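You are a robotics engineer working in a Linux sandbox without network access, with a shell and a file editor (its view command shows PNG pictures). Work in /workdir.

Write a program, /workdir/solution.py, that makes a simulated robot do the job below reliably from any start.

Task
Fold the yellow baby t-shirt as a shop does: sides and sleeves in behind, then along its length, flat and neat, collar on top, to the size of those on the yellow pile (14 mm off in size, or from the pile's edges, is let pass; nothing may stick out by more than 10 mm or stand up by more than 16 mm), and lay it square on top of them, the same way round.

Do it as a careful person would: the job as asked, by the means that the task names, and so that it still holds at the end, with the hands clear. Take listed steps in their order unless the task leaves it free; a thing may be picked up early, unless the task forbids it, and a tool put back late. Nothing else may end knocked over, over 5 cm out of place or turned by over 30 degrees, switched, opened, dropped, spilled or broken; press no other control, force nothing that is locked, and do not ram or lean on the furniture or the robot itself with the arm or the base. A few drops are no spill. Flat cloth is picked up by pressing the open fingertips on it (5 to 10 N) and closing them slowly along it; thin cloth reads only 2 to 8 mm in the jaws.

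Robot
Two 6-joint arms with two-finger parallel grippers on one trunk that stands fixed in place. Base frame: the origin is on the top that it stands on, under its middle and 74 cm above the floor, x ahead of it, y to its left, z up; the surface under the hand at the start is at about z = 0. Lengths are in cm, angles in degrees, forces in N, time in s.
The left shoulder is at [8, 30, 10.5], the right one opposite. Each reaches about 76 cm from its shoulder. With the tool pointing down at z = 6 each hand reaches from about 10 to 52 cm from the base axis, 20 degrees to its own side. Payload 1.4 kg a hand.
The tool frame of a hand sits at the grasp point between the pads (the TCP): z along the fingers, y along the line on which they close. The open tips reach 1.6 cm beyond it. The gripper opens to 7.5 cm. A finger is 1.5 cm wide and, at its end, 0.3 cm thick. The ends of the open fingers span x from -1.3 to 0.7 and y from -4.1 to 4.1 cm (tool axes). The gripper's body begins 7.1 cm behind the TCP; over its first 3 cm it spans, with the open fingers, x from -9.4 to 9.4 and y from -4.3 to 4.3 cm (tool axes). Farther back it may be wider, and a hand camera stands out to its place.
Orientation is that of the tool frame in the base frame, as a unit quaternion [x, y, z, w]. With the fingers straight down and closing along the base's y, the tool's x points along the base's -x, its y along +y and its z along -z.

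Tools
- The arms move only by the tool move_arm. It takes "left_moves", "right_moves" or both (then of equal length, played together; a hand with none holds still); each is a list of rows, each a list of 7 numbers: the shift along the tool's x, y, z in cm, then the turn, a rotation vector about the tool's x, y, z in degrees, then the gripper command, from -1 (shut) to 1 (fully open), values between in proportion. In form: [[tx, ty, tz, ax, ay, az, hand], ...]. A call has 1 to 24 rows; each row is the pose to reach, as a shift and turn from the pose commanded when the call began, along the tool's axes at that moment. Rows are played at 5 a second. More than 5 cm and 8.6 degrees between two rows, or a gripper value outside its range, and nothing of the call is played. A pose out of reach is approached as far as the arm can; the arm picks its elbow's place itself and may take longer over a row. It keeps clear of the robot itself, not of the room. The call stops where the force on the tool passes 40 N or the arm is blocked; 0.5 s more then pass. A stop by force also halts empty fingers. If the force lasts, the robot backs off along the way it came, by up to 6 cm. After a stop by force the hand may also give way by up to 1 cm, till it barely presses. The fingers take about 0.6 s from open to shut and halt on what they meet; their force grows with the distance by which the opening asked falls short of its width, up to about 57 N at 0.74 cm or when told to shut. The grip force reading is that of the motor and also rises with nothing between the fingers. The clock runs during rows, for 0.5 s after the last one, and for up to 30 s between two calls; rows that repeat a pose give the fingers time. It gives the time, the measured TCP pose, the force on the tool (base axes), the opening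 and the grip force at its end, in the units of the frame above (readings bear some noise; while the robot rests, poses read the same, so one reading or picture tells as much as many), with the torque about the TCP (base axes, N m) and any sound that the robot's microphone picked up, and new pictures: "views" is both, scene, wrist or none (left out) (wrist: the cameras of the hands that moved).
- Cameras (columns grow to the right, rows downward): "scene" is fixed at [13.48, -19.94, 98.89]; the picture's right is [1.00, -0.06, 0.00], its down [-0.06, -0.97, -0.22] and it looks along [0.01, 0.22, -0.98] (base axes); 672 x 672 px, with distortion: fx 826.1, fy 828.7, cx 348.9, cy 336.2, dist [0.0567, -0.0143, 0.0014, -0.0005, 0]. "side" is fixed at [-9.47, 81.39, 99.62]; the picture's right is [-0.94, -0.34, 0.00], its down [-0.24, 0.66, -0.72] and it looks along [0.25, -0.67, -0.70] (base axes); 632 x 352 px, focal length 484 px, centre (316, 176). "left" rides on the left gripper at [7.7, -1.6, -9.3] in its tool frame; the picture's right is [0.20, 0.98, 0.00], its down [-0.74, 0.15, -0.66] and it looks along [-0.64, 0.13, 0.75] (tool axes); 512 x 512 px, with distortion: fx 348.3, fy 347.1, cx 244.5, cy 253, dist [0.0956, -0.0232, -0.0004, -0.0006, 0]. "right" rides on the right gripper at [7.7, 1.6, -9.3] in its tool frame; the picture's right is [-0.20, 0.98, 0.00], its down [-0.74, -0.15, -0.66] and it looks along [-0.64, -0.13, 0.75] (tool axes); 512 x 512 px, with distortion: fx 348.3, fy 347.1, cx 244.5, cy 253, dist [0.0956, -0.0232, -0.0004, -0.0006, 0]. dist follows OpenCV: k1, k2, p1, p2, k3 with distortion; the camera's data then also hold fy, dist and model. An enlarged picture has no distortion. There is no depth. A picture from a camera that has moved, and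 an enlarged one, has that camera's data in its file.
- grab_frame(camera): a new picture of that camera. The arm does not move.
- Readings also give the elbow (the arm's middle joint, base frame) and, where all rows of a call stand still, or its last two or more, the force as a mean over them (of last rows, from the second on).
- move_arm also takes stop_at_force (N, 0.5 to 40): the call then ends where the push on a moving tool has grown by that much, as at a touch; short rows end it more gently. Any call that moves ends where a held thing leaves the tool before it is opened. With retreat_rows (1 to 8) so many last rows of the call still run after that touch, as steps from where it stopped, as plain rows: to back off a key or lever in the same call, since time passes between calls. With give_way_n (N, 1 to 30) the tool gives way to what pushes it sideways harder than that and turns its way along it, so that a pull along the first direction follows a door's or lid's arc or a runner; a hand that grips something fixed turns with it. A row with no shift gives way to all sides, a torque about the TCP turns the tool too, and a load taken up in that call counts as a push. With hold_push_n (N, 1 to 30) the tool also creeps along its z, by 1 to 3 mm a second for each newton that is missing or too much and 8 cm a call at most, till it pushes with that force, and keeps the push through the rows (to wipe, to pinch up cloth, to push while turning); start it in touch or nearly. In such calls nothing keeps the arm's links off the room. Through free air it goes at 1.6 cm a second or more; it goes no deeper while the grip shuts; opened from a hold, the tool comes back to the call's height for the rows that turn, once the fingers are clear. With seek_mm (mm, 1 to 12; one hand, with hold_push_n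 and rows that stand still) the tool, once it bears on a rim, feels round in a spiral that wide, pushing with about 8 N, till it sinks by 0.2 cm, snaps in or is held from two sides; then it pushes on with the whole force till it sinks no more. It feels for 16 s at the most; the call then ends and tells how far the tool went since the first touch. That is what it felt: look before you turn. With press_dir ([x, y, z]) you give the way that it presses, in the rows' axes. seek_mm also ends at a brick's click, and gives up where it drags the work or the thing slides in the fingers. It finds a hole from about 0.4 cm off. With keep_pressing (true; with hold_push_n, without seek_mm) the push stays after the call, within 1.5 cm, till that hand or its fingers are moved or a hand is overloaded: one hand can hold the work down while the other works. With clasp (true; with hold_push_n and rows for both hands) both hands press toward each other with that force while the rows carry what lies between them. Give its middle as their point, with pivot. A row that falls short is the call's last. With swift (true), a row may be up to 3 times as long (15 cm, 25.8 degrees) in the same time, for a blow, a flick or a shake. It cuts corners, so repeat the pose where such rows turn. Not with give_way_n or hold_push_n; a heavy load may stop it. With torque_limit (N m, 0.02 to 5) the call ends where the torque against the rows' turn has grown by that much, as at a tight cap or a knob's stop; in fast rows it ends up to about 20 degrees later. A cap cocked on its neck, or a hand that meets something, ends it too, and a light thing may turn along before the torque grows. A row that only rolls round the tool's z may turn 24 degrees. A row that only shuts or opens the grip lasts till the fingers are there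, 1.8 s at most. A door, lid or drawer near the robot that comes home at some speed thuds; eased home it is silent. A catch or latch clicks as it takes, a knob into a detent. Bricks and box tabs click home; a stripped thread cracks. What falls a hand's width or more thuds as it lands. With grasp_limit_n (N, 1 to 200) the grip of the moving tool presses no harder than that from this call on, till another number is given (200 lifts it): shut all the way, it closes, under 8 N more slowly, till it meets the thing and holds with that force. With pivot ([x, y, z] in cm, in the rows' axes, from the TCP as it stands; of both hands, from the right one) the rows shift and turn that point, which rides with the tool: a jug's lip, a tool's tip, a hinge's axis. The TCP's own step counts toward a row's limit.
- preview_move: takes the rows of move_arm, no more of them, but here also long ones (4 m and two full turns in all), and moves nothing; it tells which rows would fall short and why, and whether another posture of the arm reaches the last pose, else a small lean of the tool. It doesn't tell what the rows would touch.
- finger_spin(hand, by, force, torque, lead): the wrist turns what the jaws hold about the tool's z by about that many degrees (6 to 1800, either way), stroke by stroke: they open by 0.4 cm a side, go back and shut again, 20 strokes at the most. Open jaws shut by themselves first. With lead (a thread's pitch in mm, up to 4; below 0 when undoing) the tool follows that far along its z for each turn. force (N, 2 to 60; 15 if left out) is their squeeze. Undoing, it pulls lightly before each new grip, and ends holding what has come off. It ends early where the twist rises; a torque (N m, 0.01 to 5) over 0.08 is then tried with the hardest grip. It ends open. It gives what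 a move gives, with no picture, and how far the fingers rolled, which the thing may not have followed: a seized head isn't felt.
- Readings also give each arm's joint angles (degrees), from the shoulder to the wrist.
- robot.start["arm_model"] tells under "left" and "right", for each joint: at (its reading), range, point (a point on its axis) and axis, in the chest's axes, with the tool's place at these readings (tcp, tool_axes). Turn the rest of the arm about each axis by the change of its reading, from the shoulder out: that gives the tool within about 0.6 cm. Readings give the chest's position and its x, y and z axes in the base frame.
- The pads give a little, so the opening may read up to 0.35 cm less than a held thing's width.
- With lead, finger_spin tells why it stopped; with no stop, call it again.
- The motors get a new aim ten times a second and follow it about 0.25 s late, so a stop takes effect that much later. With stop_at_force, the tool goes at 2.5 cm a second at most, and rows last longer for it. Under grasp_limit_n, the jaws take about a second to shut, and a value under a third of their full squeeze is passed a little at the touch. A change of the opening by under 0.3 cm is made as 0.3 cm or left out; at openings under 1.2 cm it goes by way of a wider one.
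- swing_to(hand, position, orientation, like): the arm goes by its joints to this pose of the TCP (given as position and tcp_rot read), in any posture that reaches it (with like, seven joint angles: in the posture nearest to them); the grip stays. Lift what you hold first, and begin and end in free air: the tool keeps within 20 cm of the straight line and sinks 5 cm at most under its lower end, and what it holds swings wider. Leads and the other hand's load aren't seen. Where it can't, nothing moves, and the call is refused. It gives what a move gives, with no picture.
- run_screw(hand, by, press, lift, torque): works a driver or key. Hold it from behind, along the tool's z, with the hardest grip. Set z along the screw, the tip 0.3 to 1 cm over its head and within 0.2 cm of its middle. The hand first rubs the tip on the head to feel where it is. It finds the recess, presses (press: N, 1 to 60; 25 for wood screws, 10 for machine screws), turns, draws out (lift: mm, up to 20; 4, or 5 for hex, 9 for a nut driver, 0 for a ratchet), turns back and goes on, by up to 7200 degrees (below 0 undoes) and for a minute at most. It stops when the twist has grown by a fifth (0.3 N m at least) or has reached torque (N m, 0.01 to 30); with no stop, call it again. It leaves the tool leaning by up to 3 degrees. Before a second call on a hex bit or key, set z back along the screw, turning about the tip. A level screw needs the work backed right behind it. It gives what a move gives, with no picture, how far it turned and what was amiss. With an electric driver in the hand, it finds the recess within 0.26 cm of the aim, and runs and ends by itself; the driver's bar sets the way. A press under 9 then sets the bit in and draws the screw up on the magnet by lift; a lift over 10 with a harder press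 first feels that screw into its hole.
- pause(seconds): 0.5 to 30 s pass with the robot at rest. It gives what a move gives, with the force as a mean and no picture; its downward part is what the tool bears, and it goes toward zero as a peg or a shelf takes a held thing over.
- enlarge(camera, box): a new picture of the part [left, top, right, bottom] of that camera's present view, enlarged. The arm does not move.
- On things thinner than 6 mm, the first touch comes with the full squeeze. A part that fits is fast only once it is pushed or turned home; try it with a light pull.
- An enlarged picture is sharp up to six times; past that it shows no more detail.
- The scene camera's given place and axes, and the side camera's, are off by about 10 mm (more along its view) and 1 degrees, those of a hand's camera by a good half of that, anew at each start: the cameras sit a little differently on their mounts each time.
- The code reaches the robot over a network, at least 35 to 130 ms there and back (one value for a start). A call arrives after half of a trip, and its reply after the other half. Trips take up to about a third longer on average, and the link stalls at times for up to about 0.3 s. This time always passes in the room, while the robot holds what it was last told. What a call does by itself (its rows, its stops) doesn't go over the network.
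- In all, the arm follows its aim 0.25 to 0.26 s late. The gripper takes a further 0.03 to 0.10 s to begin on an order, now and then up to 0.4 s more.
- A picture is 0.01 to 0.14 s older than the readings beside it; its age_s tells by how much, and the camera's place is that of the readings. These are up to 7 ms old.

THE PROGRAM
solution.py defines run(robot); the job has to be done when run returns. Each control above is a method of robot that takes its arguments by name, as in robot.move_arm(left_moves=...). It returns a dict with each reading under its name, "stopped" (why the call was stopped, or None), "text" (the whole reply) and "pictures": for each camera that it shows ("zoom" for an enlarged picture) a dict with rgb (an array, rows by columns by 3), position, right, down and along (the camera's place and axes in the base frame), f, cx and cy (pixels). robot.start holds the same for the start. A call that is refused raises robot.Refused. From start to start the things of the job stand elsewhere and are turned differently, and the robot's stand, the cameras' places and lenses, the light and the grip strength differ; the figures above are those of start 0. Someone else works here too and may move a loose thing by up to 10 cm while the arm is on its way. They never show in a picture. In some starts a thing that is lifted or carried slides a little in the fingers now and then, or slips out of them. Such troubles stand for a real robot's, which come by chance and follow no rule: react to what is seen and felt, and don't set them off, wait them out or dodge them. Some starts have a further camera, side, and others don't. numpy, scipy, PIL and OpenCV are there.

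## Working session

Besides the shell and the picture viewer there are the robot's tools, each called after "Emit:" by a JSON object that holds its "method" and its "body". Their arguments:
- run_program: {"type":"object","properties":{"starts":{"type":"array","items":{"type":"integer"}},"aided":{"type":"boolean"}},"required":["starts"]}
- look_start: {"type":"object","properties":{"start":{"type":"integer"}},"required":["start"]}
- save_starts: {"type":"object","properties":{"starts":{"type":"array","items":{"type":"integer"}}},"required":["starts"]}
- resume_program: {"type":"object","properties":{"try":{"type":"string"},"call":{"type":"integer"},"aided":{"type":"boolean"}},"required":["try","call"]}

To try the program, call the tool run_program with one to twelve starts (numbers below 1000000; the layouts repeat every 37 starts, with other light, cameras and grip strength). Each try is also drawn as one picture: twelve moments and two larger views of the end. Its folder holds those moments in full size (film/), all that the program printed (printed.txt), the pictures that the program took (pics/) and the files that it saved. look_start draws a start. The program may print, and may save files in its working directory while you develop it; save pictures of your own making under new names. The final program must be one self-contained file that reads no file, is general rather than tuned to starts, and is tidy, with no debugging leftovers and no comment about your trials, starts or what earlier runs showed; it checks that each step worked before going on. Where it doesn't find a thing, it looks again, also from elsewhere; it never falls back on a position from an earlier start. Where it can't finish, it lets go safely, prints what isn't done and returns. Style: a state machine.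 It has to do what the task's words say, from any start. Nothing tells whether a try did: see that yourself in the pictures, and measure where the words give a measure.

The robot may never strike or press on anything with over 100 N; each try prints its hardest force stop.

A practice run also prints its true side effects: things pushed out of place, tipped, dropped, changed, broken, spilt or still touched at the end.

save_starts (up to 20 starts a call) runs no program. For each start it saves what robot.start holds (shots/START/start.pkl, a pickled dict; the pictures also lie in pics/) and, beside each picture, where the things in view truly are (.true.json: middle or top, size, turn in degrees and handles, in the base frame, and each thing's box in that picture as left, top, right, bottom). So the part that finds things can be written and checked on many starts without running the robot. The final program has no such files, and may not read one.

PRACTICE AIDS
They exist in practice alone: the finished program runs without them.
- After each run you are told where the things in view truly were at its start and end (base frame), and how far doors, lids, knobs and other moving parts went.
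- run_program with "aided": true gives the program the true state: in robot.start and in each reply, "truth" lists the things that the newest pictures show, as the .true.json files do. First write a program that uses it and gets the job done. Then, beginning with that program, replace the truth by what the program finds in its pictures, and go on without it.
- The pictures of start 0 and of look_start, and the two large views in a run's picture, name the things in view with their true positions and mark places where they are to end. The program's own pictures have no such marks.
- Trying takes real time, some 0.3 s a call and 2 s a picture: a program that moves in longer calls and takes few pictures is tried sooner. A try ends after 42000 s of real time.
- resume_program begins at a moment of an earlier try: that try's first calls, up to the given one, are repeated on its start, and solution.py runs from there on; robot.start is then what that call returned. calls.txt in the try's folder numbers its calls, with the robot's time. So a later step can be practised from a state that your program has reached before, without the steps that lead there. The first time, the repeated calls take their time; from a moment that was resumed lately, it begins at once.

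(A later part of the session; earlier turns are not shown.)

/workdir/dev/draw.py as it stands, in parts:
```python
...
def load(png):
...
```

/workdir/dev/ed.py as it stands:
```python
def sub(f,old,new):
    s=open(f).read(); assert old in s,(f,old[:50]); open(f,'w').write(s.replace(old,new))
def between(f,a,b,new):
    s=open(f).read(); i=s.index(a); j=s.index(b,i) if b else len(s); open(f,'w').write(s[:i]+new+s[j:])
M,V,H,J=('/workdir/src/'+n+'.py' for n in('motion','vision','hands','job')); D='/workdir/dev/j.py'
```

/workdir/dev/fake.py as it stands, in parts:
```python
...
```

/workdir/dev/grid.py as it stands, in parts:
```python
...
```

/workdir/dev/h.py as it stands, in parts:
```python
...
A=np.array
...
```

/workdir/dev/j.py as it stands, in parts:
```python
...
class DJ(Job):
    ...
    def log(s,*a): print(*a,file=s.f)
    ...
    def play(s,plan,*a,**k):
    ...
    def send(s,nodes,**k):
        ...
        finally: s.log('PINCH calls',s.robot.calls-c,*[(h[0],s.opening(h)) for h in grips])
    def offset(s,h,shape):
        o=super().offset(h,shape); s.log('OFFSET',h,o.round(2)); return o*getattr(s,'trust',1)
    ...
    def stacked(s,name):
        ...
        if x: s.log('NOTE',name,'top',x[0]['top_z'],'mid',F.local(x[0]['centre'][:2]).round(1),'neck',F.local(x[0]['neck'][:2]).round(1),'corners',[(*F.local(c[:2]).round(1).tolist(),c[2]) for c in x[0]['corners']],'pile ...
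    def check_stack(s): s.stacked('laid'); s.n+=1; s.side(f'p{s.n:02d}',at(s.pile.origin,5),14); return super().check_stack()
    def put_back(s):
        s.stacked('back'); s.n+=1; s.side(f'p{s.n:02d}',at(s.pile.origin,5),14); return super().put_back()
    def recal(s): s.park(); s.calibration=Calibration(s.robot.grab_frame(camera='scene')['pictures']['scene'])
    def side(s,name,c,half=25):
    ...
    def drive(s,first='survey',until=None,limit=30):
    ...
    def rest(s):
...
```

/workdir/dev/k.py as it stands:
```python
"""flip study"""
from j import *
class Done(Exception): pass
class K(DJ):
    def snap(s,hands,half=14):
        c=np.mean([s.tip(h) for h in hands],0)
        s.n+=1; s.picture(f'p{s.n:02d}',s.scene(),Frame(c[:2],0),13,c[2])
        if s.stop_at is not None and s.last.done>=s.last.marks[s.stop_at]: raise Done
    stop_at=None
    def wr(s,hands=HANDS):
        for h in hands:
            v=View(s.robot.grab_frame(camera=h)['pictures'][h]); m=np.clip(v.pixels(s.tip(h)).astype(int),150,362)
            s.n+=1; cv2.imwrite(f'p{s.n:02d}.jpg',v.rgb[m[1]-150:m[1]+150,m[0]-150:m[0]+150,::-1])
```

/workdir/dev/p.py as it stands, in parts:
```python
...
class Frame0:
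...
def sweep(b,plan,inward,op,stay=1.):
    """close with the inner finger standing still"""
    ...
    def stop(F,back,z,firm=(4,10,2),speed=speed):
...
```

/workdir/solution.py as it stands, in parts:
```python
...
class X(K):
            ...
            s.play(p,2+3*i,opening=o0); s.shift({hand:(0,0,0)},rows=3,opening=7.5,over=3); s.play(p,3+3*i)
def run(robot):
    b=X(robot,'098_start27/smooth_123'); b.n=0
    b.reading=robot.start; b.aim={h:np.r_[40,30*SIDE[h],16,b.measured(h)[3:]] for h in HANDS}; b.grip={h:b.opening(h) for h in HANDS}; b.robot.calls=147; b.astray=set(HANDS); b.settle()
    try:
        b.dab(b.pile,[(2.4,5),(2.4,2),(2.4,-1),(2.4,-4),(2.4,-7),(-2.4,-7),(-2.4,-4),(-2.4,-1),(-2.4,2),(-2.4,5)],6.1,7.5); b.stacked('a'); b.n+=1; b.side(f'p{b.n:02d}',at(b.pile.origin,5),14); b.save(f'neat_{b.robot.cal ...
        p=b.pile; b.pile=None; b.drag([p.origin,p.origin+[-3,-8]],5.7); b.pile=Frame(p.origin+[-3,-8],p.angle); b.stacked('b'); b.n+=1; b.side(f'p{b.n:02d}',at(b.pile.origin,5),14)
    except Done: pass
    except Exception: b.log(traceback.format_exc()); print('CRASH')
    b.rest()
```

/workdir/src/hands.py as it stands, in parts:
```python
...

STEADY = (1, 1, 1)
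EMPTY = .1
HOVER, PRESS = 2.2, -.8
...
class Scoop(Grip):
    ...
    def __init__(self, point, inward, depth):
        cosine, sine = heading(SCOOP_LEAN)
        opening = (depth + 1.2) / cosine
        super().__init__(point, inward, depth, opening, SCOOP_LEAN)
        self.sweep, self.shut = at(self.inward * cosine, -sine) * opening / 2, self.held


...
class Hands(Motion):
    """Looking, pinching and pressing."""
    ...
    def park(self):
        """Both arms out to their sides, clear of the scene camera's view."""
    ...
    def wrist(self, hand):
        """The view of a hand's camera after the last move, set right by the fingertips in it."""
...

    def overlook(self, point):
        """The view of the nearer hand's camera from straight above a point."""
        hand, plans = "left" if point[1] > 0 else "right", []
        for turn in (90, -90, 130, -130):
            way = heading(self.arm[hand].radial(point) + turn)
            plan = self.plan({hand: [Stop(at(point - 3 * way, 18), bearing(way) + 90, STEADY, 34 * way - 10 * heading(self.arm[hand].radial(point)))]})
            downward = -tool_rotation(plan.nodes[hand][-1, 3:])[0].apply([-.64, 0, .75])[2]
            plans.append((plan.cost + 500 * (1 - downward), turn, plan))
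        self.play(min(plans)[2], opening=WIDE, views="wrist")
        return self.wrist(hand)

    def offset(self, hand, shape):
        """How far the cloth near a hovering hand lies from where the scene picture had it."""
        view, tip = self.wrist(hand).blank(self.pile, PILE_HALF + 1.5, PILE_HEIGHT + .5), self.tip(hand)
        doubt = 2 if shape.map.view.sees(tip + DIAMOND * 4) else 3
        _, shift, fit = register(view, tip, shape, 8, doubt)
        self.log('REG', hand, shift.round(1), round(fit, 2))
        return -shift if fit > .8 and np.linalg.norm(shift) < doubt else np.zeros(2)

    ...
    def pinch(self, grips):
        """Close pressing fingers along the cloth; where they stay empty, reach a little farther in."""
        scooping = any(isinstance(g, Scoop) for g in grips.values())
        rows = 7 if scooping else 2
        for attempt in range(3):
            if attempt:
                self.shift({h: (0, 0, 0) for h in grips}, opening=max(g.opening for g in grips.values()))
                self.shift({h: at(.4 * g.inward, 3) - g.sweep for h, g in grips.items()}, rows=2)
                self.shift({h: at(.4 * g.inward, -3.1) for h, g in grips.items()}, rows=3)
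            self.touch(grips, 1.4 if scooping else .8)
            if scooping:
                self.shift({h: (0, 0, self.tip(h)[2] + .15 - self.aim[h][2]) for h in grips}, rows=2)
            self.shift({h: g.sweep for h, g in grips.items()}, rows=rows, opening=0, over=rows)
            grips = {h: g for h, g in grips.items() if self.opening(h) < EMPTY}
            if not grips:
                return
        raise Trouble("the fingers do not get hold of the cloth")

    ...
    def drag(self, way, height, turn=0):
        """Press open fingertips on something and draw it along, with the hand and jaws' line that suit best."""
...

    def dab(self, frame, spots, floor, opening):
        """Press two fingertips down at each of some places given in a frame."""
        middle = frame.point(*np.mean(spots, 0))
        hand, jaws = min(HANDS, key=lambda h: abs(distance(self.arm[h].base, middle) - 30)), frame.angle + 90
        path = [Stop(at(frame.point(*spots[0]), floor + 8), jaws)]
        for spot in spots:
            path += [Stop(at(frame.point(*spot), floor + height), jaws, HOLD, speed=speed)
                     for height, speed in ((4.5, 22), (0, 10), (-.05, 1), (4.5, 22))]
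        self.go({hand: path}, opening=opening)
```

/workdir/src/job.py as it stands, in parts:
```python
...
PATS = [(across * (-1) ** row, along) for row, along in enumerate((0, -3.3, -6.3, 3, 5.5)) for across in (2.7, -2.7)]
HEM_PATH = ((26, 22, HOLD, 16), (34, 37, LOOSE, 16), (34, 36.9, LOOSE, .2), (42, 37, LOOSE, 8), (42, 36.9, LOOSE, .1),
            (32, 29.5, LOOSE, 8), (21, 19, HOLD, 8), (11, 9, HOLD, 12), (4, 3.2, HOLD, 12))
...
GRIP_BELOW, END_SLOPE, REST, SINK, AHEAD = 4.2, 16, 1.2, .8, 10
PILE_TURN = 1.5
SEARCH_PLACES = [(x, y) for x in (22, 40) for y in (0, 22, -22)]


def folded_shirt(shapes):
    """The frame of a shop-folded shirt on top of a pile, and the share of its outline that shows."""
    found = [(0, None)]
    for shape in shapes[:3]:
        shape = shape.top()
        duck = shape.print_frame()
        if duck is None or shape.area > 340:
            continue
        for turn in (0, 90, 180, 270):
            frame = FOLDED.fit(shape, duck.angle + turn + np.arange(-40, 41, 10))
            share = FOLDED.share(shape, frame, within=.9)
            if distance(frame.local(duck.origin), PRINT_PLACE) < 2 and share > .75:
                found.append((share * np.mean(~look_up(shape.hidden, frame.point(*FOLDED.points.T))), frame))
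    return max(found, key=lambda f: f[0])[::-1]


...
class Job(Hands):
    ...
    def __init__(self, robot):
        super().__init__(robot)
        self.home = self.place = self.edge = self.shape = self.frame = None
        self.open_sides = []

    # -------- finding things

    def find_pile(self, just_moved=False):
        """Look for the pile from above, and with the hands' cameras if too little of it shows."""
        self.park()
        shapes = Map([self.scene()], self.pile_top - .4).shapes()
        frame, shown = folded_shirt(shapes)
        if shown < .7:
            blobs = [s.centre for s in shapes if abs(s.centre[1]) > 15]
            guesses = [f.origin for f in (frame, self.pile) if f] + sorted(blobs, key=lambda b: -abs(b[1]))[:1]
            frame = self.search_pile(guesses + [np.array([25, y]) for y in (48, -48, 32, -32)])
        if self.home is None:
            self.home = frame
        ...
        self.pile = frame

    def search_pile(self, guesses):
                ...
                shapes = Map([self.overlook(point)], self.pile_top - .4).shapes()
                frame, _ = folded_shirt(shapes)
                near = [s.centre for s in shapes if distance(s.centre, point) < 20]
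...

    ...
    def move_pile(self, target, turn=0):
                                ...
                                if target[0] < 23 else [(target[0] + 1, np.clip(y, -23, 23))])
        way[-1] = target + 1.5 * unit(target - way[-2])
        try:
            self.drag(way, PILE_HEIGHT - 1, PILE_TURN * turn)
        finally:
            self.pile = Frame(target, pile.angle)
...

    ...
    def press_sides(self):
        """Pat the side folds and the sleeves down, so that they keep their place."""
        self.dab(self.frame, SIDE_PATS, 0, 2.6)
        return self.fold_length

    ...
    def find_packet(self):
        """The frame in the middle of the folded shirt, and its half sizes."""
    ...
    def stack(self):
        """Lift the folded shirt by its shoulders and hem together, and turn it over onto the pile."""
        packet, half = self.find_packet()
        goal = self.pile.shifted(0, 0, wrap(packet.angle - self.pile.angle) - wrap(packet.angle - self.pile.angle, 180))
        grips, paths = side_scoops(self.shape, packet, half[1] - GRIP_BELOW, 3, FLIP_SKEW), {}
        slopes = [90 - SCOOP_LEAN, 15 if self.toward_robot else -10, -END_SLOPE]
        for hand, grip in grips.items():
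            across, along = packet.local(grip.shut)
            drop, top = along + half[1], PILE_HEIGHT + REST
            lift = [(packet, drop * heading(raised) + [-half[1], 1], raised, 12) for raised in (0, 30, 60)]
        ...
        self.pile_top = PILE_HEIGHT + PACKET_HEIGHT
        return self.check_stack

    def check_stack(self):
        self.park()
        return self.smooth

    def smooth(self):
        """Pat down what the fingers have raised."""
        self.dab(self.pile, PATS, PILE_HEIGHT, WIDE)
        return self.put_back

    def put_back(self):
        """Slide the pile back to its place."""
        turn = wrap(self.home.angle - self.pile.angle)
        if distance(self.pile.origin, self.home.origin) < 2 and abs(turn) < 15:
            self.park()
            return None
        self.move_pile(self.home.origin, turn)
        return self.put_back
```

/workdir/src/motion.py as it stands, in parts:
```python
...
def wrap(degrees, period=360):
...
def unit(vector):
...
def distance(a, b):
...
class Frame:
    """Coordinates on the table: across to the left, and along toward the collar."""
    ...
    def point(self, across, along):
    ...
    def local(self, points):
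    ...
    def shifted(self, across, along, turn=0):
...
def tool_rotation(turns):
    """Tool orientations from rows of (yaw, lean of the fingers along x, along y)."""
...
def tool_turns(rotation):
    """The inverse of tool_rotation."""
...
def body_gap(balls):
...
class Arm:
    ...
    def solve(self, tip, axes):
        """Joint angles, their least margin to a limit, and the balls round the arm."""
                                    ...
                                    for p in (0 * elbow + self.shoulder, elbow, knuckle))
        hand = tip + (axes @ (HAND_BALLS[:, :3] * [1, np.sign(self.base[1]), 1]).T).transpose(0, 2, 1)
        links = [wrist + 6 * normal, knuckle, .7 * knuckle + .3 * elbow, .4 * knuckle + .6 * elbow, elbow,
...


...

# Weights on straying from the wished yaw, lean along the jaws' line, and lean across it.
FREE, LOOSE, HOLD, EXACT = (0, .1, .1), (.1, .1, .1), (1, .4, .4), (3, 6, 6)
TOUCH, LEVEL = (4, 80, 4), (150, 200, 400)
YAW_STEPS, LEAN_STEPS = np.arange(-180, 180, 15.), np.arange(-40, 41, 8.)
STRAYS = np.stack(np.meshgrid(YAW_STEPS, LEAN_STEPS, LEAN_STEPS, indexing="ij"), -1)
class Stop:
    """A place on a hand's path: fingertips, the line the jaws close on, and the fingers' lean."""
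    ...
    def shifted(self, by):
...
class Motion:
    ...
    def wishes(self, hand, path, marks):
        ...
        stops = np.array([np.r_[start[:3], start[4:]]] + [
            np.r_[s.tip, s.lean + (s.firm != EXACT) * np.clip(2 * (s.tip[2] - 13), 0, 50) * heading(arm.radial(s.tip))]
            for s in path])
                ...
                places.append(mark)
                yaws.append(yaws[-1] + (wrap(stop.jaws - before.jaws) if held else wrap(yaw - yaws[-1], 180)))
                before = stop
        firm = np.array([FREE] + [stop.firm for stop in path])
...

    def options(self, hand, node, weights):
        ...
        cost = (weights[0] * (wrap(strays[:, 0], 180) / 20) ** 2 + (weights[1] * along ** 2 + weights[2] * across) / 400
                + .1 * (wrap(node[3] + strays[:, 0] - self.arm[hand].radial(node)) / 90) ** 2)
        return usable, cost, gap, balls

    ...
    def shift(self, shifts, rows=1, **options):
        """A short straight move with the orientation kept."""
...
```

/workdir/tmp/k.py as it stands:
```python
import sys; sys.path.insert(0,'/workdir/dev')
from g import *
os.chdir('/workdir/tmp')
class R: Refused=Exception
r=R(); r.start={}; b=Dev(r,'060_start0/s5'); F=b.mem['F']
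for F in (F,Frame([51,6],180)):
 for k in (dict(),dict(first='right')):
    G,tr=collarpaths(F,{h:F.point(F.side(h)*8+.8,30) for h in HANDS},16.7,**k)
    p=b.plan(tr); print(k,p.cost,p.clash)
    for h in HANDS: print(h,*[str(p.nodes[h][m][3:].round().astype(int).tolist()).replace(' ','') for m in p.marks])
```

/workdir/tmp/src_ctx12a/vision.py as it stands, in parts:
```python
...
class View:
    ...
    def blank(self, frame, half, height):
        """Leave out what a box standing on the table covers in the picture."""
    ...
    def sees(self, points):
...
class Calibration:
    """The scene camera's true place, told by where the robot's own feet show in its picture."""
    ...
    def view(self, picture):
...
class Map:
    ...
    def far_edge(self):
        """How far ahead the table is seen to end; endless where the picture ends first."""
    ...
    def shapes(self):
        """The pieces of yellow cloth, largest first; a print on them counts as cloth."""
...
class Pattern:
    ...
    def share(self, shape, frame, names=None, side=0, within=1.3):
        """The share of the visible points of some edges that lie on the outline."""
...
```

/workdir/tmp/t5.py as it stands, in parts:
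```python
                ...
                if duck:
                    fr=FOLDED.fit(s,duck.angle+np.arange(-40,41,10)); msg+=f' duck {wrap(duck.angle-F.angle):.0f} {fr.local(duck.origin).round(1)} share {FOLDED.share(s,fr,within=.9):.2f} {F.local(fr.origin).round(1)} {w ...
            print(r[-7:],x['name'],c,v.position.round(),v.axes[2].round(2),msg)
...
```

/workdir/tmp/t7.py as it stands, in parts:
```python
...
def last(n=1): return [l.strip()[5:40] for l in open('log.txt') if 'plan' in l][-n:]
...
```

```bash
cd /workdir && grep '#\|NOTE\|STATE\|plan\|Error' runs/100_start27/log.txt | cut -c1-200; S=400 C=4 python3 dev/grid.py 100 27:1-4
```

```text
  plan cost=9 clash=-1.3
  #153 t=377 w=113 |r [42.7 -2.7 10.8] d=[ 0.1 -0.   0.2] [-3.  8.  8.] o=7.5 f=-3.9
  plan cost=1 clash=-1.4
  #154 t=381 w=117 |l [15.1 49.9 14.1] d=[ 0.1 -0.1  0.1] [66.  1. 10.] o=2.18 f=3.0 |r [ 15.2 -50.1  14. ] d=[ 0.2 -0.1  0. ] [-66.   9.  -2.] o=7.5 f=2.2
NOTE a top 9.2 mid [-0.7 -1.7] neck [-1.6  7.5] corners [(7.2, -9.0, 6.8), (-8.7, -8.7, 6.4), (-8.7, 6.6, 6.3), (8.4, 6.0, 6.5)] pile [37.78127583 -0.08619208] -2.638695961165155
  plan cost=5 clash=-1.7
  #159 t=390 w=151 |r [34.7 -8.1 13.4] d=[-0.  -0.  -0.3] [-4.  9.  1.] o=7.5 f=-3.6
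  plan cost=1 clash=-2.2
  #160 t=394 w=153 |r [ 15.1 -50.3  14. ] d=[ 0.1 -0.3 -0. ] [-66.   9.  -2.] o=7.5 f=-0.4
NOTE b top 9.2 mid [ 1.4 -0.9] neck [0.4 8.3] corners [(9.4, -8.0, 7.1), (-6.4, -7.9, 6.2), (-6.5, 7.4, 6.3), (10.6, 6.8, 6.4)] pile [34.78127583 -8.08619208] -2.638695961165155
  plan cost=1 clash=-1.7
  #164 t=397 w=157 |l [40.1 30.  16. ] d=[ 0.1 -0.  -0. ] [ 0. 14.  0.] o=2.18 f=-5.1 |r [ 40.1 -29.8  16.2] d=[0.1 0.2 0.2] [ 0. 14.  0.] o=7.5 f=-2.9
```

View /workdir/tmp/a.jpg

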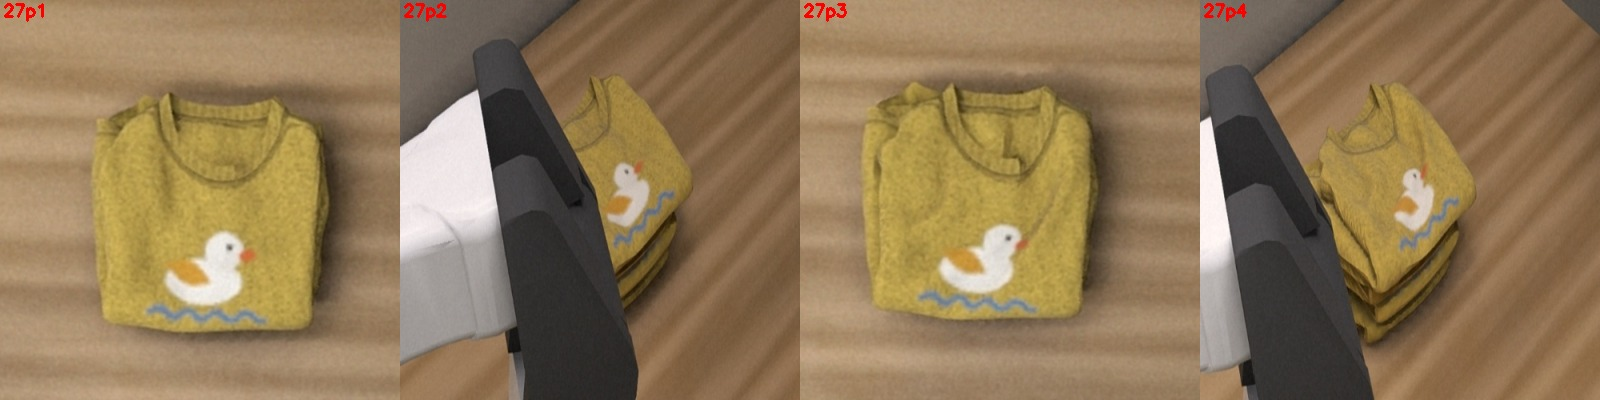

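```bash
cd /workdir && ls runs/100_start27/*.pkl; head -3 runs/100_start27/calls.txt; tail -n 3 runs/100_start27/calls.txt; python3 - <<'E'
s=open('/workdir/solution.py').read()
i=s.index('def run(robot)')
open('/workdir/solution.py','w').write(s[:i]+'''def run(robot):
    b=X(robot,'100_start27/neat_157'); b.n=0
    try:
        p=b.pile; b.pile=None; t=b.home.origin; u=unit(t-p.origin); b.drag([p.origin+[-1,0],t+[-1,0]+2.4*u,t+[-1,0]-.5*u],5.2,-20); b.pile=Frame(t,p.angle-20); b.stacked('b'); b.n+=1; b.side(f'p{b.n:02d}',at(b.pile.origin,5),14)
        v=b.overlook(t); b.n+=1; cv2.imwrite(f'p{b.n:02d}.jpg',v.rgb[...,::-1])
    except Done: pass
    except Exception: b.log(traceback.format_exc()); print('CRASH')
    b.rest()
''')
E
```

```text
runs/100_start27/neat_157.pkl
1 3.1 s move_arm
2 3.2 s grab_frame
3 9.7 s move_arm
162 394.4 s grab_frame
163 394.6 s enlarge
164 397.4 s move_arm
```

Emit:
{"method": "resume_program", "body": {"try": "100_start27", "call": 157, "aided": true}}

```text
start 27: the program ran to its end; ended at 402 s after 8 calls; force stops 0; side effects: none; picture: runs/101_start27/film.png
truly, at the start (base frame, cm): yellow baby t-shirt middle [17.8, 2.9, 1.7], its own corners (two of the hem, then the upper outer ends) [[21.2, 5.6, 0.2], [17.1, 5.1, 0.2], [19.8, -7.1, 0.2], [11.0, 6.1, 1.2]], the middle of its top edge [20.7, 11.2, 0.3], 35% lying open; folded baby t-shirt middle [31.0, -23.9, 5.0], turned -124.0 degrees; folded baby t-shirt middle [30.6, -24.7, 3.0], turned -123.0 degrees; folded baby t-shirt middle [31.4, -24.3, 1.0], turned -125.0 degrees
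truly, at the end (base frame, cm): yellow baby t-shirt middle [29.8, -23.7, 7.0], its own corners (two of the hem, then the upper outer ends) [[38.0, -21.1, 6.5], [35.1, -30.2, 7.1], [32.8, -21.0, 6.5], [32.6, -26.8, 7.1]], the middle of its top edge [38.2, -27.6, 6.4], 31% lying open; folded baby t-shirt middle [31.9, -23.1, 5.0], turned -109.0 degrees; folded baby t-shirt middle [31.8, -24.7, 3.0], turned -108.0 degrees; folded baby t-shirt middle [32.5, -24.2, 1.0], turned -111.0 degrees; camomile sample pack middle [24.5, 54.5, 1.2], turned -88.0 degrees; rose sample pack middle [15.0, 54.5, 1.2], turned -95.0 degrees
truly, parts that move: teal sample box inner wall turns from 90 (shut) to 0 (open) degrees: -0 at the start, -0 to -0 on the way, -0 at the end; teal sample box wall top turns from 90 (shut) to 0 (open) degrees: -0 at the start, -0 to -0 on the way, -0 at the end; teal sample box front wall turns from 90 (shut) to 0 (open) degrees: -0 at the start, -0 to -0 on the way, -0 at the end; teal sample box left front ear turns from 90 (shut) to 0 (open) degrees: -0 at the start, -0 to -0 on the way, -0 at the end; teal sample box right front ear turns from 90 (shut) to 0 (open) degrees: -0 at the start, -0 to -0 on the way, -0 at the end; teal sample box left side turns from 90 (shut) to 0 (open) degrees: 0 at the start, 0 to 0 on the way, 0 at the end; teal sample box right side turns from 90 (shut) to 0 (open) degrees: 0 at the start, 0 to 0 on the way, 0 at the end
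```

```bash
cd /workdir && grep '#\|NOTE\|STATE\|plan\|Error' runs/101_start27/log.txt | cut -c1-200; S=400 C=4 python3 dev/grid.py 101 27:1-3
```

```text
  plan cost=3 clash=-1.4
  #159 t=393 w=66 |r [ 29.8 -23.6  13. ] d=[-0.1  0.1 -0.2] [-28.   0.   0.] o=7.5 f=-3.3
  plan cost=0 clash=-1.4
  #160 t=396 w=68 |r [ 15.2 -50.   14. ] d=[ 0.2  0.  -0. ] [-66.   9.  -2.] o=7.5 f=-4.8
NOTE b top 9.2 mid [-1.3 -1.8] neck [-2.2  7.4] corners [(-9.1, -8.7, 6.2), (-9.0, 6.6, 6.3), (8.1, 5.9, 6.2), (6.7, -9.1, 7.0)] pile [ 31.9 -23.1] -19.0
  plan cost=3 clash=-1.8
  #164 t=399 w=73 |r [ 31.5 -27.2  18.2] d=[ 0.  -0.1  0.2] [-77.  16.  24.] o=7.5 f=-1.9
  plan cost=1 clash=-1.8
  #165 t=402 w=76 |l [39.9 30.1 16.1] d=[-0.1  0.1  0.1] [ 0. 14.  0.] o=2.18 f=1.5 |r [ 40.  -29.9  16.1] d=[-0.   0.1  0.1] [ 0. 14.  0.] o=7.5 f=-3.8
```

View /workdir/tmp/a.jpg

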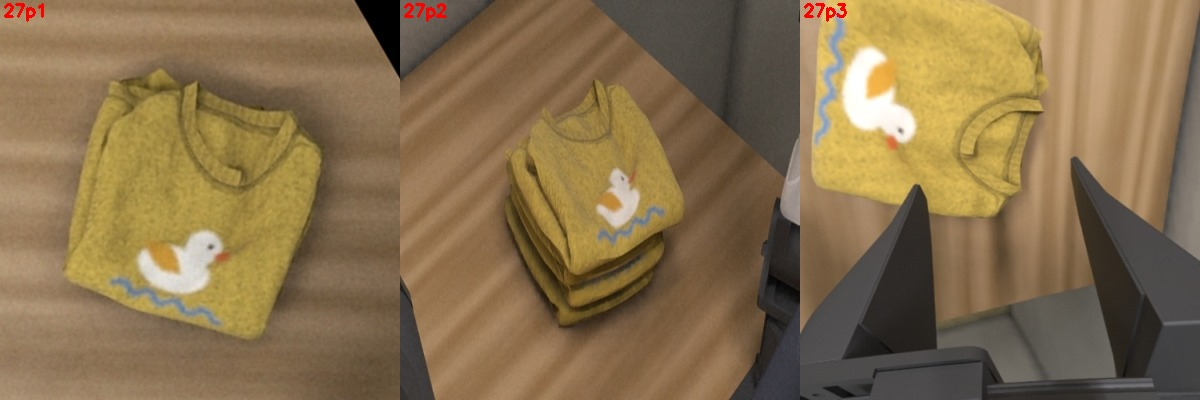

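```bash
cd /workdir && cat > tmp/t14.py <<'E'
import sys; sys.path.insert(0,'/workdir/dev')
from j import *
import json,glob
for k in range(37):
    st=pickle.load(open(f'/workdir/shots/{k}/start.pkl','rb')); v=Calibration(st['pictures']['scene']).view(st['pictures']['scene'])
    T=json.load(open(glob.glob(f'/workdir/shots/{k}/pics/*scene*.true.json')[0]))['things']; P=[t for t in T if t['name'].startswith('folded')]
    right=k in (0,2,4,12,16,17,20,26,27,29,31,32,33,34)
    def lim(y,z): 
        xs=[x for x in np.arange(5,70,.5) if v.sees(A([[x,y,z]]))]; return max(xs) if xs else 0
    def ylim(x,z): ys=[y for y in np.arange(-70,70,.5) if v.sees(A([[x,y,z]]))]; return (min(ys),max(ys)) if ys else None
    print(k,'R' if right else 'L',v.position.round(),'xmax@z8',[lim(y,8) for y in(-10,0,10)],'y@x',ylim(38 if right else 18,8),ylim(38,1),'edge',round(min(Map([v],0).far_edge(),99)))
E
python3 tmp/t14.py
```

```text
0 R [ 14. -20.  98.] xmax@z8 [np.float64(51.5), np.float64(53.0), np.float64(54.0)] y@x (np.float64(-35.5), np.float64(41.5)) (np.float64(-36.5), np.float64(46.5)) edge 99
1 L [17. -9. 98.] xmax@z8 [np.float64(69.5), np.float64(69.5), np.float64(69.0)] y@x (np.float64(-47.5), np.float64(35.0)) (np.float64(-43.0), np.float64(49.0)) edge 46
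2 R [ 27. -20.  98.] xmax@z8 [np.float64(69.5), np.float64(69.5), np.float64(69.5)] y@x (np.float64(-51.5), np.float64(62.0)) (np.float64(-54.0), np.float64(68.5)) edge 99
3 L [ 11. -12.  96.] xmax@z8 [np.float64(69.5), np.float64(69.5), np.float64(66.5)] y@x (np.float64(-43.5), np.float64(30.5)) (np.float64(-40.5), np.float64(44.0)) edge 51
4 R [ 31. -16.  98.] xmax@z8 [np.float64(69.5), np.float64(69.5), np.float64(69.5)] y@x (np.float64(-39.0), np.float64(69.5)) (np.float64(-41.0), np.float64(69.5)) edge 99
5 L [14. -9. 97.] xmax@z8 [np.float64(69.5), np.float64(65.5), np.float64(59.5)] y@x (np.float64(-51.0), np.float64(40.5)) (np.float64(-44.5), np.float64(54.5)) edge 46
6 L [16. -3. 98.] xmax@z8 [np.float64(69.5), np.float64(69.5), np.float64(69.5)] y@x (np.float64(-41.0), np.float64(37.5)) (np.float64(-45.5), np.float64(43.0)) edge 50
7 L [24.  7. 98.] xmax@z8 [np.float64(69.5), np.float64(69.5), np.float64(69.5)] y@x (np.float64(-31.5), np.float64(54.0)) (np.float64(-37.5), np.float64(56.5)) edge 46
8 L [-2. -4. 92.] xmax@z8 [np.float64(69.5), np.float64(69.5), np.float64(69.5)] y@x (np.float64(-34.0), np.float64(35.5)) (np.float64(-37.0), np.float64(43.0)) edge 51
9 L [ 28. -16.  96.] xmax@z8 [np.float64(67.5), np.float64(67.5), np.float64(67.5)] y@x (np.float64(-42.0), np.float64(43.0)) (np.float64(-43.5), np.float64(48.5)) edge 51
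10 L [ 26. -15.  97.] xmax@z8 [np.float64(69.5), np.float64(69.5), np.float64(69.5)] y@x (np.float64(-53.5), np.float64(56.0)) (np.float64(-64.5), np.float64(53.5)) edge 46
11 L [ 18. -18.  96.] xmax@z8 [np.float64(59.0), np.float64(65.0), np.float64(69.5)] y@x (np.float64(-27.0), np.float64(52.5)) (np.float64(-37.5), np.float64(49.0)) edge 50
12 R [ 22.  -1. 101.] xmax@z8 [np.float64(69.5), np.float64(69.5), np.float64(69.5)] y@x (np.float64(-70.0), np.float64(42.0)) (np.float64(-70.0), np.float64(46.0)) edge 99
13 L [34. -8. 96.] xmax@z8 [np.float64(64.0), np.float64(69.5), np.float64(69.5)] y@x (np.float64(-54.5), np.float64(69.5)) (np.float64(-47.0), np.float64(56.5)) edge 46
14 L [-2.  7. 93.] xmax@z8 [np.float64(69.5), np.float64(69.5), np.float64(69.5)] y@x (np.float64(-30.5), np.float64(40.5)) (np.float64(-38.5), np.float64(43.5)) edge 51
15 L [31. -7. 96.] xmax@z8 [np.float64(69.5), np.float64(69.5), np.float64(69.5)] y@x (np.float64(-38.0), np.float64(60.0)) (np.float64(-47.0), np.float64(59.5)) edge 50
16 R [ 33. -16.  97.] xmax@z8 [np.float64(69.5), np.float64(69.5), np.float64(69.5)] y@x (np.float64(-40.0), np.float64(69.5)) (np.float64(-42.0), np.float64(69.5)) edge 99
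17 R [27. 22. 96.] xmax@z8 [np.float64(54.5), np.float64(56.5), np.float64(54.5)] y@x (np.float64(-70.0), np.float64(17.0)) (np.float64(-70.0), np.float64(17.0)) edge 99
18 L [16. 12. 95.] xmax@z8 [np.float64(69.5), np.float64(69.5), np.float64(69.5)] y@x (np.float64(-30.0), np.float64(35.0)) (np.float64(-49.0), np.float64(42.0)) edge 51
19 L [ 6. 13. 97.] xmax@z8 [np.float64(69.5), np.float64(69.5), np.float64(69.5)] y@x (np.float64(-27.5), np.float64(45.0)) (np.float64(-39.5), np.float64(43.5)) edge 50
20 R [  6.  -5. 100.] xmax@z8 [np.float64(69.5), np.float64(69.5), np.float64(69.5)] y@x (np.float64(-62.5), np.float64(40.0)) (np.float64(-66.0), np.float64(44.0)) edge 99
21 L [ 32. -16.  99.] xmax@z8 [np.float64(69.5), np.float64(69.5), np.float64(69.5)] y@x (np.float64(-46.0), np.float64(66.0)) (np.float64(-47.0), np.float64(69.5)) edge 46
22 L [28. 10. 96.] xmax@z8 [np.float64(69.5), np.float64(69.5), np.float64(69.5)] y@x (np.float64(-51.5), np.float64(54.5)) (np.float64(-50.5), np.float64(64.5)) edge 46
23 L [12.  9. 99.] xmax@z8 [np.float64(69.5), np.float64(69.5), np.float64(69.5)] y@x (np.float64(-34.0), np.float64(48.5)) (np.float64(-43.5), np.float64(48.5)) edge 46
24 L [-3.  1. 94.] xmax@z8 [np.float64(65.5), np.float64(66.0), np.float64(66.0)] y@x (np.float64(-31.0), np.float64(39.0)) (np.float64(-36.0), np.float64(44.0)) edge 45
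25 L [30. 20. 96.] xmax@z8 [np.float64(68.5), np.float64(69.5), np.float64(69.5)] y@x (np.float64(-39.5), np.float64(46.0)) (np.float64(-47.0), np.float64(45.0)) edge 50
26 R [-2. 14. 99.] xmax@z8 [np.float64(53.0), np.float64(46.5), np.float64(39.5)] y@x (np.float64(-51.5), np.float64(12.5)) (np.float64(-58.0), np.float64(16.5)) edge 99
27 R [ 10. -12. 100.] xmax@z8 [np.float64(69.5), np.float64(69.5), np.float64(69.5)] y@x (np.float64(-40.0), np.float64(61.5)) (np.float64(-43.5), np.float64(68.0)) edge 99
28 L [ 2.  4. 98.] xmax@z8 [np.float64(69.5), np.float64(69.5), np.float64(69.5)] y@x (np.float64(-36.5), np.float64(47.5)) (np.float64(-41.5), np.float64(53.0)) edge 45
29 R [ 7. 11. 99.] xmax@z8 [np.float64(69.5), np.float64(69.5), np.float64(69.5)] y@x (np.float64(-49.0), np.float64(49.5)) (np.float64(-56.5), np.float64(54.5)) edge 99
30 L [ 8. 17. 92.] xmax@z8 [np.float64(68.0), np.float64(69.5), np.float64(69.5)] y@x (np.float64(-23.5), np.float64(42.5)) (np.float64(-40.0), np.float64(40.5)) edge 50
31 R [-13. -14.  95.] xmax@z8 [np.float64(55.0), np.float64(69.5), np.float64(69.5)] y@x (np.float64(-19.0), np.float64(56.0)) (np.float64(-21.5), np.float64(67.0)) edge 99
32 R [ 10.  -8. 100.] xmax@z8 [np.float64(66.0), np.float64(69.5), np.float64(69.5)] y@x (np.float64(-52.0), np.float64(44.5)) (np.float64(-58.5), np.float64(50.0)) edge 99
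33 R [13. 25. 99.] xmax@z8 [np.float64(49.0), np.float64(48.0), np.float64(46.5)] y@x (np.float64(-60.5), np.float64(18.5)) (np.float64(-67.0), np.float64(18.5)) edge 99
34 R [33. 17. 98.] xmax@z8 [np.float64(69.5), np.float64(69.5), np.float64(69.5)] y@x (np.float64(-70.0), np.float64(39.5)) (np.float64(-70.0), np.float64(41.5)) edge 99
35 L [27. 10. 95.] xmax@z8 [np.float64(69.5), np.float64(69.5), np.float64(69.5)] y@x (np.float64(-25.5), np.float64(38.0)) (np.float64(-46.5), np.float64(57.0)) edge 45
36 L [28. 11. 99.] xmax@z8 [np.float64(69.5), np.float64(69.5), np.float64(69.5)] y@x (np.float64(-70.0), np.float64(44.0)) (np.float64(-70.0), np.float64(46.0)) edge 41
```

```bash
cd /workdir && python3 - <<'E'
import sys; sys.path.insert(0,'/workdir/dev')
from ed import *
between(H,'    def overlook(self, point):','    def offset(','''    def overlook(self, point):
        """The view of the nearer hand's camera from straight above a point, as high as the arm can hold it."""
        hand = "left" if point[1] > 5 else "right"
        camera, sight = CAMERA * [1, SIDE[hand], 1] - TIP, SIGHT * [1, SIDE[hand], 1]
        level = Rotation.align_vectors([[0, 0, -1]], [sight])[0]
        rotations = Rotation.from_euler("z", np.arange(0, 360, 10)[:, None], degrees=True) * level
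        for height in range(35, 24, -1):
            tips = at(point, height) - rotations.apply(camera)
            _, margin, balls = self.arm[hand].solve(tips[:, None][:, 0], rotations.as_matrix(), many=True)
            room = np.minimum.reduce([margin / 3, body_gap(balls), FARTHEST_X - (balls[..., 0] + RADII).max(1) + 2])
            if room.max() > 2.5:
                break
        best = np.argmax(room)
        yaw, *lean = tool_turns(rotations[best])
        self.go({hand: [Stop(tips[best], yaw - 90, EXACT, lean)]}, opening=WIDE, views="wrist")
        return self.wrist(hand)

''')
sub(H,'self.arm[hand].solve(tips[:, None][:, 0], rotations.as_matrix(), many=True)','self.arm[hand].solve(tips, rotations.as_matrix())')
sub(M,'hand = tip + (axes @','hand = tip[..., None, :] + (axes @')
sub(H,'PARK = ','CAMERA, SIGHT = np.array([7.7, -1.6, -9.3]), np.array([-.46, .09, .88])\nPARK = ')
between(H,'    def dab(self',None,'''    def pressing(self, frame, spots, floor, toward):
        """A plan for one hand that comes down at each of some places in a frame, and slides to the same in another."""
        hand = min(HANDS, key=lambda h: abs(distance(self.arm[h].base, frame.point(*np.mean(spots, 0))) - 30))
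        path = [Stop(at(frame.point(*spots[0]), floor + 8), frame.angle + 90)]
        for spot in spots:
            path += [Stop(at(place.point(*spot), floor + height), frame.angle + 90, TOUCH, speed=speed)
                     for place, height, speed in ((frame, 4.5, 22), (frame, 0, 10), (toward, -.05, 3), (toward, 4.5, 22))]
        return self.plan({hand: path})

    def pat(self, frame, spots, floor, opening, toward=None):
        """Press cloth flat with two fingertips; with a second frame, inch it over to there."""
        self.play(self.pressing(frame, spots, floor, toward or frame), opening=opening)

    def stretch(self, frame, spots, floor):
        """Draw slack out of cloth by spreading two pressing fingertips on it."""
        plan = self.pressing(frame, spots, floor, frame)
        for i in range(len(spots)):
            self.play(plan, 4 * i + 2, opening=4.2)
            self.shift({h: (0, 0, 0) for h in plan.nodes}, rows=2, opening=WIDE, over=2)
            self.play(plan, 4 * i + 4)
''')
sub(J,'self.dab(','self.pat(')
sub(J,'def folded_shirt(shapes):','def folded_shirt(shapes, within=.9):')
sub(J,'shape.area > 340','shape.area > 400')
sub(J,'FOLDED.share(shape, frame, within=.9)','FOLDED.share(shape, frame, within=within)')
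sub(J,'PRINT_PLACE) < 2 and','PRINT_PLACE) < 1 + within and')
sub(J,'''        frame, shown = folded_shirt(shapes)
''','''        frame, shown = folded_shirt(shapes, 1.8 if self.loaded else 1)
''')
sub(J,'frame, _ = folded_shirt(shapes)','frame, _ = folded_shirt(shapes, 1.8 if self.loaded else 1)')
sub(J,'within=.9):','within=1):')
sub(J,'''        self.open_sides = []

''','''        self.open_sides, self.toward_robot, self.pile_view = [], False, None

    @property
    def loaded(self):
        return self.pile_top > PILE_HEIGHT

''')
sub(J,'''        way[-1] = target + 1.5 * unit(target - way[-2])
        try:
            self.drag(way, PILE_HEIGHT - 1, PILE_TURN * turn)
''','''        onward = unit(target - way[-2])
        way[-1:] = [target + 2.4 * onward, target - .3 * onward] if self.loaded else [target + 1.5 * onward]
        try:
            self.drag(way, PILE_HEIGHT - 1, turn * (1.2 if self.loaded else 1.5))
''')
sub(J,'PILE_TURN = 1.5\n','')
sub(J,'''        packet, half = self.find_packet()
        goal =''','''        packet, half = self.find_packet()
        view = self.overlook(self.pile.origin).blank(packet, half + 1.5, 0)
        self.pile_view = folded_shirt(Map([view], PILE_HEIGHT - .6).shapes())[0]
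        if self.pile_view is None or distance(self.pile_view.origin, self.pile.origin) > 3:
            return self.fetch_pile
        self.park()
        goal =''')
between(J,'        return self.check_stack\n','    def put_back','''        return self.smooth

    def smooth(self):
        """Draw the front smooth and pat it down."""
        self.stretch(self.pile, [(0, along) for along in (3, 0, -3.5, -6.5)], PILE_HEIGHT + .2)
        self.pat(self.pile, TOP_PATS, PILE_HEIGHT + .1, WIDE)
        return self.square_up

    def square_up(self):
        """Measure the shirt against the pile under it, and inch it over where it lies off."""
        self.park()
        shape = Map([self.overlook(self.pile.origin)], PILE_HEIGHT + 1.2).shapes()[0]
        outline = self.pile_view.local(shape.outline[shape.seen])
        low, high = outline.min(0), outline.max(0)
        self.log("NOTE Q", low.round(1), high.round(1))
        return self.put_back

''')
sub(J,'HEM_PATH =','TOP_PATS = [(across * (-1) ** row, along) for row, along in enumerate((-1, -4, -7, 2, 5)) for across in (2.4, -2.4)]\nHEM_PATH =')
between(D,'    def check_stack(s)','    def recal','''    def smooth(s): s.stacked('laid'); return super().smooth()
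    def square_up(s): s.stacked('square'); return super().square_up()
    def overlook(s,p):
        v=super().overlook(p); s.n+=1; cv2.imwrite(f'p{s.n:02d}.jpg',v.rgb[...,::-1]); s.log('OVER',np.round(p),v.position.round(1)); return v
''')
E
cat > tmp/t15.py <<'E'
from t7 import *
b.wrist=lambda h:None
for p in ((37.5,0),(18,0),(19,54),(16,50),(34,40),(22,-26),(31,-31),(25,26),(45,15),(42,-10),(14,10),(25,48),(25,-48)):
    b.pile=None
    try: Hands.overlook(b,A(p,float)); h='left' if p[1]>5 else 'right'; n=b.aim[h]; R=tool_rotation(n[3:])[0]; print(p,last(),n.round(),(n[:3]+R.apply(CAMERA*[1,SIDE[h],1]-TIP)).round(1),R.apply(SIGHT*[1,SIDE[h],1]).round(2))
    except Trouble as e: print(p,e)
    b.park()
E
cd tmp/dry && PYTHONPATH=$PYTHONPATH:/workdir/tmp python3 ../t15.py
```

```text
(37.5, 0) ['cost=1 clash=-2.4'] [ 37.  -2.  21. -78.  -1.  28.] [37.5  0.  34. ] [-0.  0. -1.]
(18, 0) ['cost=2 clash=-1.8'] [ 19.  -2.  22. -58. -10.  26.] [18.  0. 35.] [-0.  0. -1.]
(19, 54) ['cost=0 clash=-2.0'] [17. 53. 20.  8. 27.  9.] [ 5.9 49.3 25.6] [ 0.78  0.27 -0.56]
(16, 50) ['cost=0 clash=-4.9'] [14. 49. 17. 18. 25. 14.] [ 3.9 43.1 22.6] [ 0.72  0.4  -0.56]
(34, 40) ['cost=1 clash=-1.3'] [ 32.  41.  22. 148.  26. -10.] [34. 40. 35.] [ 0. -0. -1.]
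(22, -26) ['cost=2 clash=-1.4'] [ 21. -28.  12. -98.  17.  27.] [ 20.3 -26.   25. ] [ 0.13  0.   -0.99]
(31, -31) ['cost=1 clash=-1.7'] [  29.  -32.   20. -138.   24.   14.] [ 31. -31.  33.] [ 0.  0. -1.]
(25, 26) ['cost=0 clash=-1.6'] [ 24.  27.  14. 118.  18. -22.] [25. 26. 27.] [ 0. -0. -1.]
(45, 15) ['cost=2 clash=-1.8'] [ 44.  17.  21.  98.   9. -27.] [45. 15. 34.] [ 0. -0. -1.]
(42, -10) ['cost=2 clash=-2.1'] [ 42. -12.  20. -88.   4.  28.] [ 42. -10.  33.] [-0.  0. -1.]
(14, 10) ['cost=1 clash=-1.5'] [ 14.  12.  17.  68.  -5. -28.] [14. 10. 30.] [-0. -0. -1.]
(25, 48) ['cost=0 clash=-1.6'] [23. 48. 21. -2. 28.  4.] [11.3 45.7 26.6] [ 0.82  0.13 -0.56]
(25, -48) ['cost=0 clash=-1.6'] [ 23. -48.  21.   2.  28.  -4.] [ 11.3 -45.7  26.6] [ 0.82 -0.13 -0.56]
```

```bash
cd /workdir && python3 - <<'E'
import sys; sys.path.insert(0,'/workdir/dev')
from ed import *
between(M,"# Weights on straying","YAW_STEPS, LEAN_STEPS =",'''# Weights on straying from the wished yaw, lean along the jaws' line and lean across it, and on swapping the fingers.
FREE, LOOSE, HOLD, STEADY = (0, .1, .1, 0), (.1, .1, .1, 0), (1, .4, .4, 0), (1, 1, 1, 0)
EXACT, AIMED, TOUCH, LEVEL = (3, 6, 6, 0), (20, 40, 40, 500), (4, 80, 4, 0), (150, 200, 400, 0)
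''')
sub(M,'(s.firm != EXACT)','(s.firm[1] <= 1)')
sub(M,'wrap(yaw - yaws[-1], 180)))','\n                                      wrap(yaw - yaws[-1], 360 if stop.firm[3] else 180)))')
sub(M,'if held else \n','if held else\n')
sub(M,'''                + .1 * (wrap(node[3]''','''                + weights[3] * (np.abs(strays[:, 0]) > 90) + .1 * (wrap(node[3]''')
sub(H,'STEADY = (1, 1, 1)\n','')
sub(H,'yaw - 90, EXACT, lean)]}, opening=WIDE','yaw - 90, AIMED, lean)]}, opening=WIDE')
sub(H,'''        camera, sight =''','''        point = point + max(25 - distance(point, self.arm[hand].base), 0) * unit(point - self.arm[hand].base)
        camera, sight =''')
E
cd tmp/dry && PYTHONPATH=$PYTHONPATH:/workdir/tmp python3 ../t15.py
```

```text
(37.5, 0) ['cost=1 clash=-2.4'] [ 37.  -2.  21. -78.  -1.  28.] [37.5  0.  34. ] [-0.  0. -1.]
(18, 0) ['cost=2 clash=-1.8'] [ 19.  -2.  22. -58. -10.  26.] [18.  0. 35.] [-0.  0. -1.]
(19, 54) ['cost=0 clash=-1.8'] [ 17.  53.  20. 188.  27.   9.] [19. 54. 33.] [-0.  0. -1.]
(16, 50) ['cost=1 clash=-1.3'] [ 16.  51.  20. 198.  25.  14.] [17.2 52.4 33. ] [ 0.  0. -1.]
(34, 40) ['cost=2 clash=-1.3'] [ 32.  41.  22. 148.  26. -10.] [34. 40. 35.] [ 0. -0. -1.]
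(22, -26) ['cost=1 clash=-1.5'] [  29.  -25.   19. -118.   18.   22.] [ 30.3 -23.9  32. ] [ 0.  0. -1.]
(31, -31) ['cost=1 clash=-1.7'] [  29.  -32.   20. -138.   24.   14.] [ 31. -31.  33.] [ 0.  0. -1.]
(25, 26) ['cost=1 clash=-1.7'] [ 29.  26.  19. 118.  18. -22.] [30.5 24.8 32. ] [ 0. -0. -1.]
(45, 15) ['cost=2 clash=-1.8'] [ 44.  17.  21.  98.   9. -27.] [45. 15. 34.] [ 0. -0. -1.]
(42, -10) ['cost=2 clash=-2.1'] [ 42. -12.  20. -88.   4.  28.] [ 42. -10.  33.] [-0.  0. -1.]
(14, 10) ['cost=2 clash=-1.4'] [ 16.   9.  20.  68.  -5. -28.] [15.3  6.8 33. ] [-0. -0. -1.]
(25, 48) ['cost=0 clash=-1.4'] [ 23.  48.  21. 178.  28.   4.] [25. 48. 34.] [ 0. -0. -1.]
(25, -48) ['cost=1 clash=-1.3'] [  23.  -48.   21. -178.   28.   -4.] [ 25. -48.  34.] [-0.  0. -1.]
```

```bash
cd /workdir && python3 - <<'E'
import sys; sys.path.insert(0,'/workdir/dev')
from ed import *
sub(H,'''        self.sweep, self.shut = at(self.inward * cosine, -sine) * opening / 2, self.held
''','''        self.sweep, self.shut = at(self.inward * cosine, -sine) * opening / 2, self.held
''')
sub(H,'''                self.shift({h: (0, 0, self.tip(h)[2] + .15 - self.aim[h][2]) for h in grips}, rows=2)
            self.shift({h: g.sweep for h, g in grips.items()}, rows=rows, opening=0, over=rows)
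''','''                self.send({h: np.r_[self.aim[h][:2], self.tip(h)[2] + .1, self.aim[h][3:]]
                           + np.linspace(0, np.r_[g.sweep[:2], .1, 0, 0, 0], 4) for h, g in grips.items()})
            self.shift({h: g.sweep * ([0, 0, 1] if scooping else 1) for h, g in grips.items()},
                       rows=rows, opening=0, over=rows)
''')
sub(H,'rows = 7 if scooping else 2','rows = 5 if scooping else 2')
E
cat > solution.py <<'E'
import sys; sys.path.insert(0,'/workdir/dev')
from k import *
import job
class X(K):
    def pinch(s,grips): super().pinch(grips); s.wr()
def run(robot):
    b=X(robot,'093_start27/stack_103'); b.n=0; b.watch=dict(stack=(6,))
    try:
        b.drive('stack',until='put_back',limit=14)
        b.pat(b.pile,TOP_PATS,6.1,7.5,b.pile.shifted(.6,0)); b.drive('square_up',until='put_back')
    except Done: pass
    except Exception: b.log(traceback.format_exc()); print('CRASH')
    b.rest()
E
```

```text
(no output)
```

Emit:
{"method": "resume_program", "body": {"try": "093_start27", "call": 103, "aided": true}}

```text
start 27: the program ran to its end; ended at 374 s after 37 calls; force stops 0; side effects: tee pile was pushed out of place; picture: runs/102_start27/film.png
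truly, at the start (base frame, cm): yellow baby t-shirt middle [17.8, 2.9, 1.7], its own corners (two of the hem, then the upper outer ends) [[21.2, 5.6, 0.2], [17.1, 5.1, 0.2], [19.8, -7.1, 0.2], [11.0, 6.1, 1.2]], the middle of its top edge [20.7, 11.2, 0.3], 35% lying open; folded baby t-shirt middle [31.0, -23.9, 5.0], turned -124.0 degrees; folded baby t-shirt middle [30.6, -24.7, 3.0], turned -123.0 degrees; folded baby t-shirt middle [31.4, -24.3, 1.0], turned -125.0 degrees
truly, at the end (base frame, cm): yellow baby t-shirt middle [19.2, -1.1, 1.0], its own corners (two of the hem, then the upper outer ends) [[13.2, 3.5, 1.2], [12.6, -5.8, 1.0], [16.6, 2.3, 1.9], [14.1, -2.5, 0.9]], the middle of its top edge [9.7, -2.4, 0.2], 31% lying open; folded baby t-shirt middle [37.9, 0.4, 5.0], turned -95.0 degrees; folded baby t-shirt middle [38.0, -0.6, 3.0], turned -93.0 degrees; camomile sample pack middle [24.5, 54.5, 1.2], turned -88.0 degrees; folded baby t-shirt middle [38.6, -0.3, 1.0], turned -95.0 degrees; rose sample pack middle [15.0, 54.5, 1.2], turned -95.0 degrees
truly, parts that move: teal sample box inner wall turns from 90 (shut) to 0 (open) degrees: -0 at the start, -0 to -0 on the way, -0 at the end; teal sample box wall top turns from 90 (shut) to 0 (open) degrees: -0 at the start, -0 to -0 on the way, -0 at the end; teal sample box front wall turns from 90 (shut) to 0 (open) degrees: -0 at the start, -0 to -0 on the way, -0 at the end; teal sample box right front ear turns from 90 (shut) to 0 (open) degrees: -0 at the start, -0 to -0 on the way, -0 at the end
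CRASH
```

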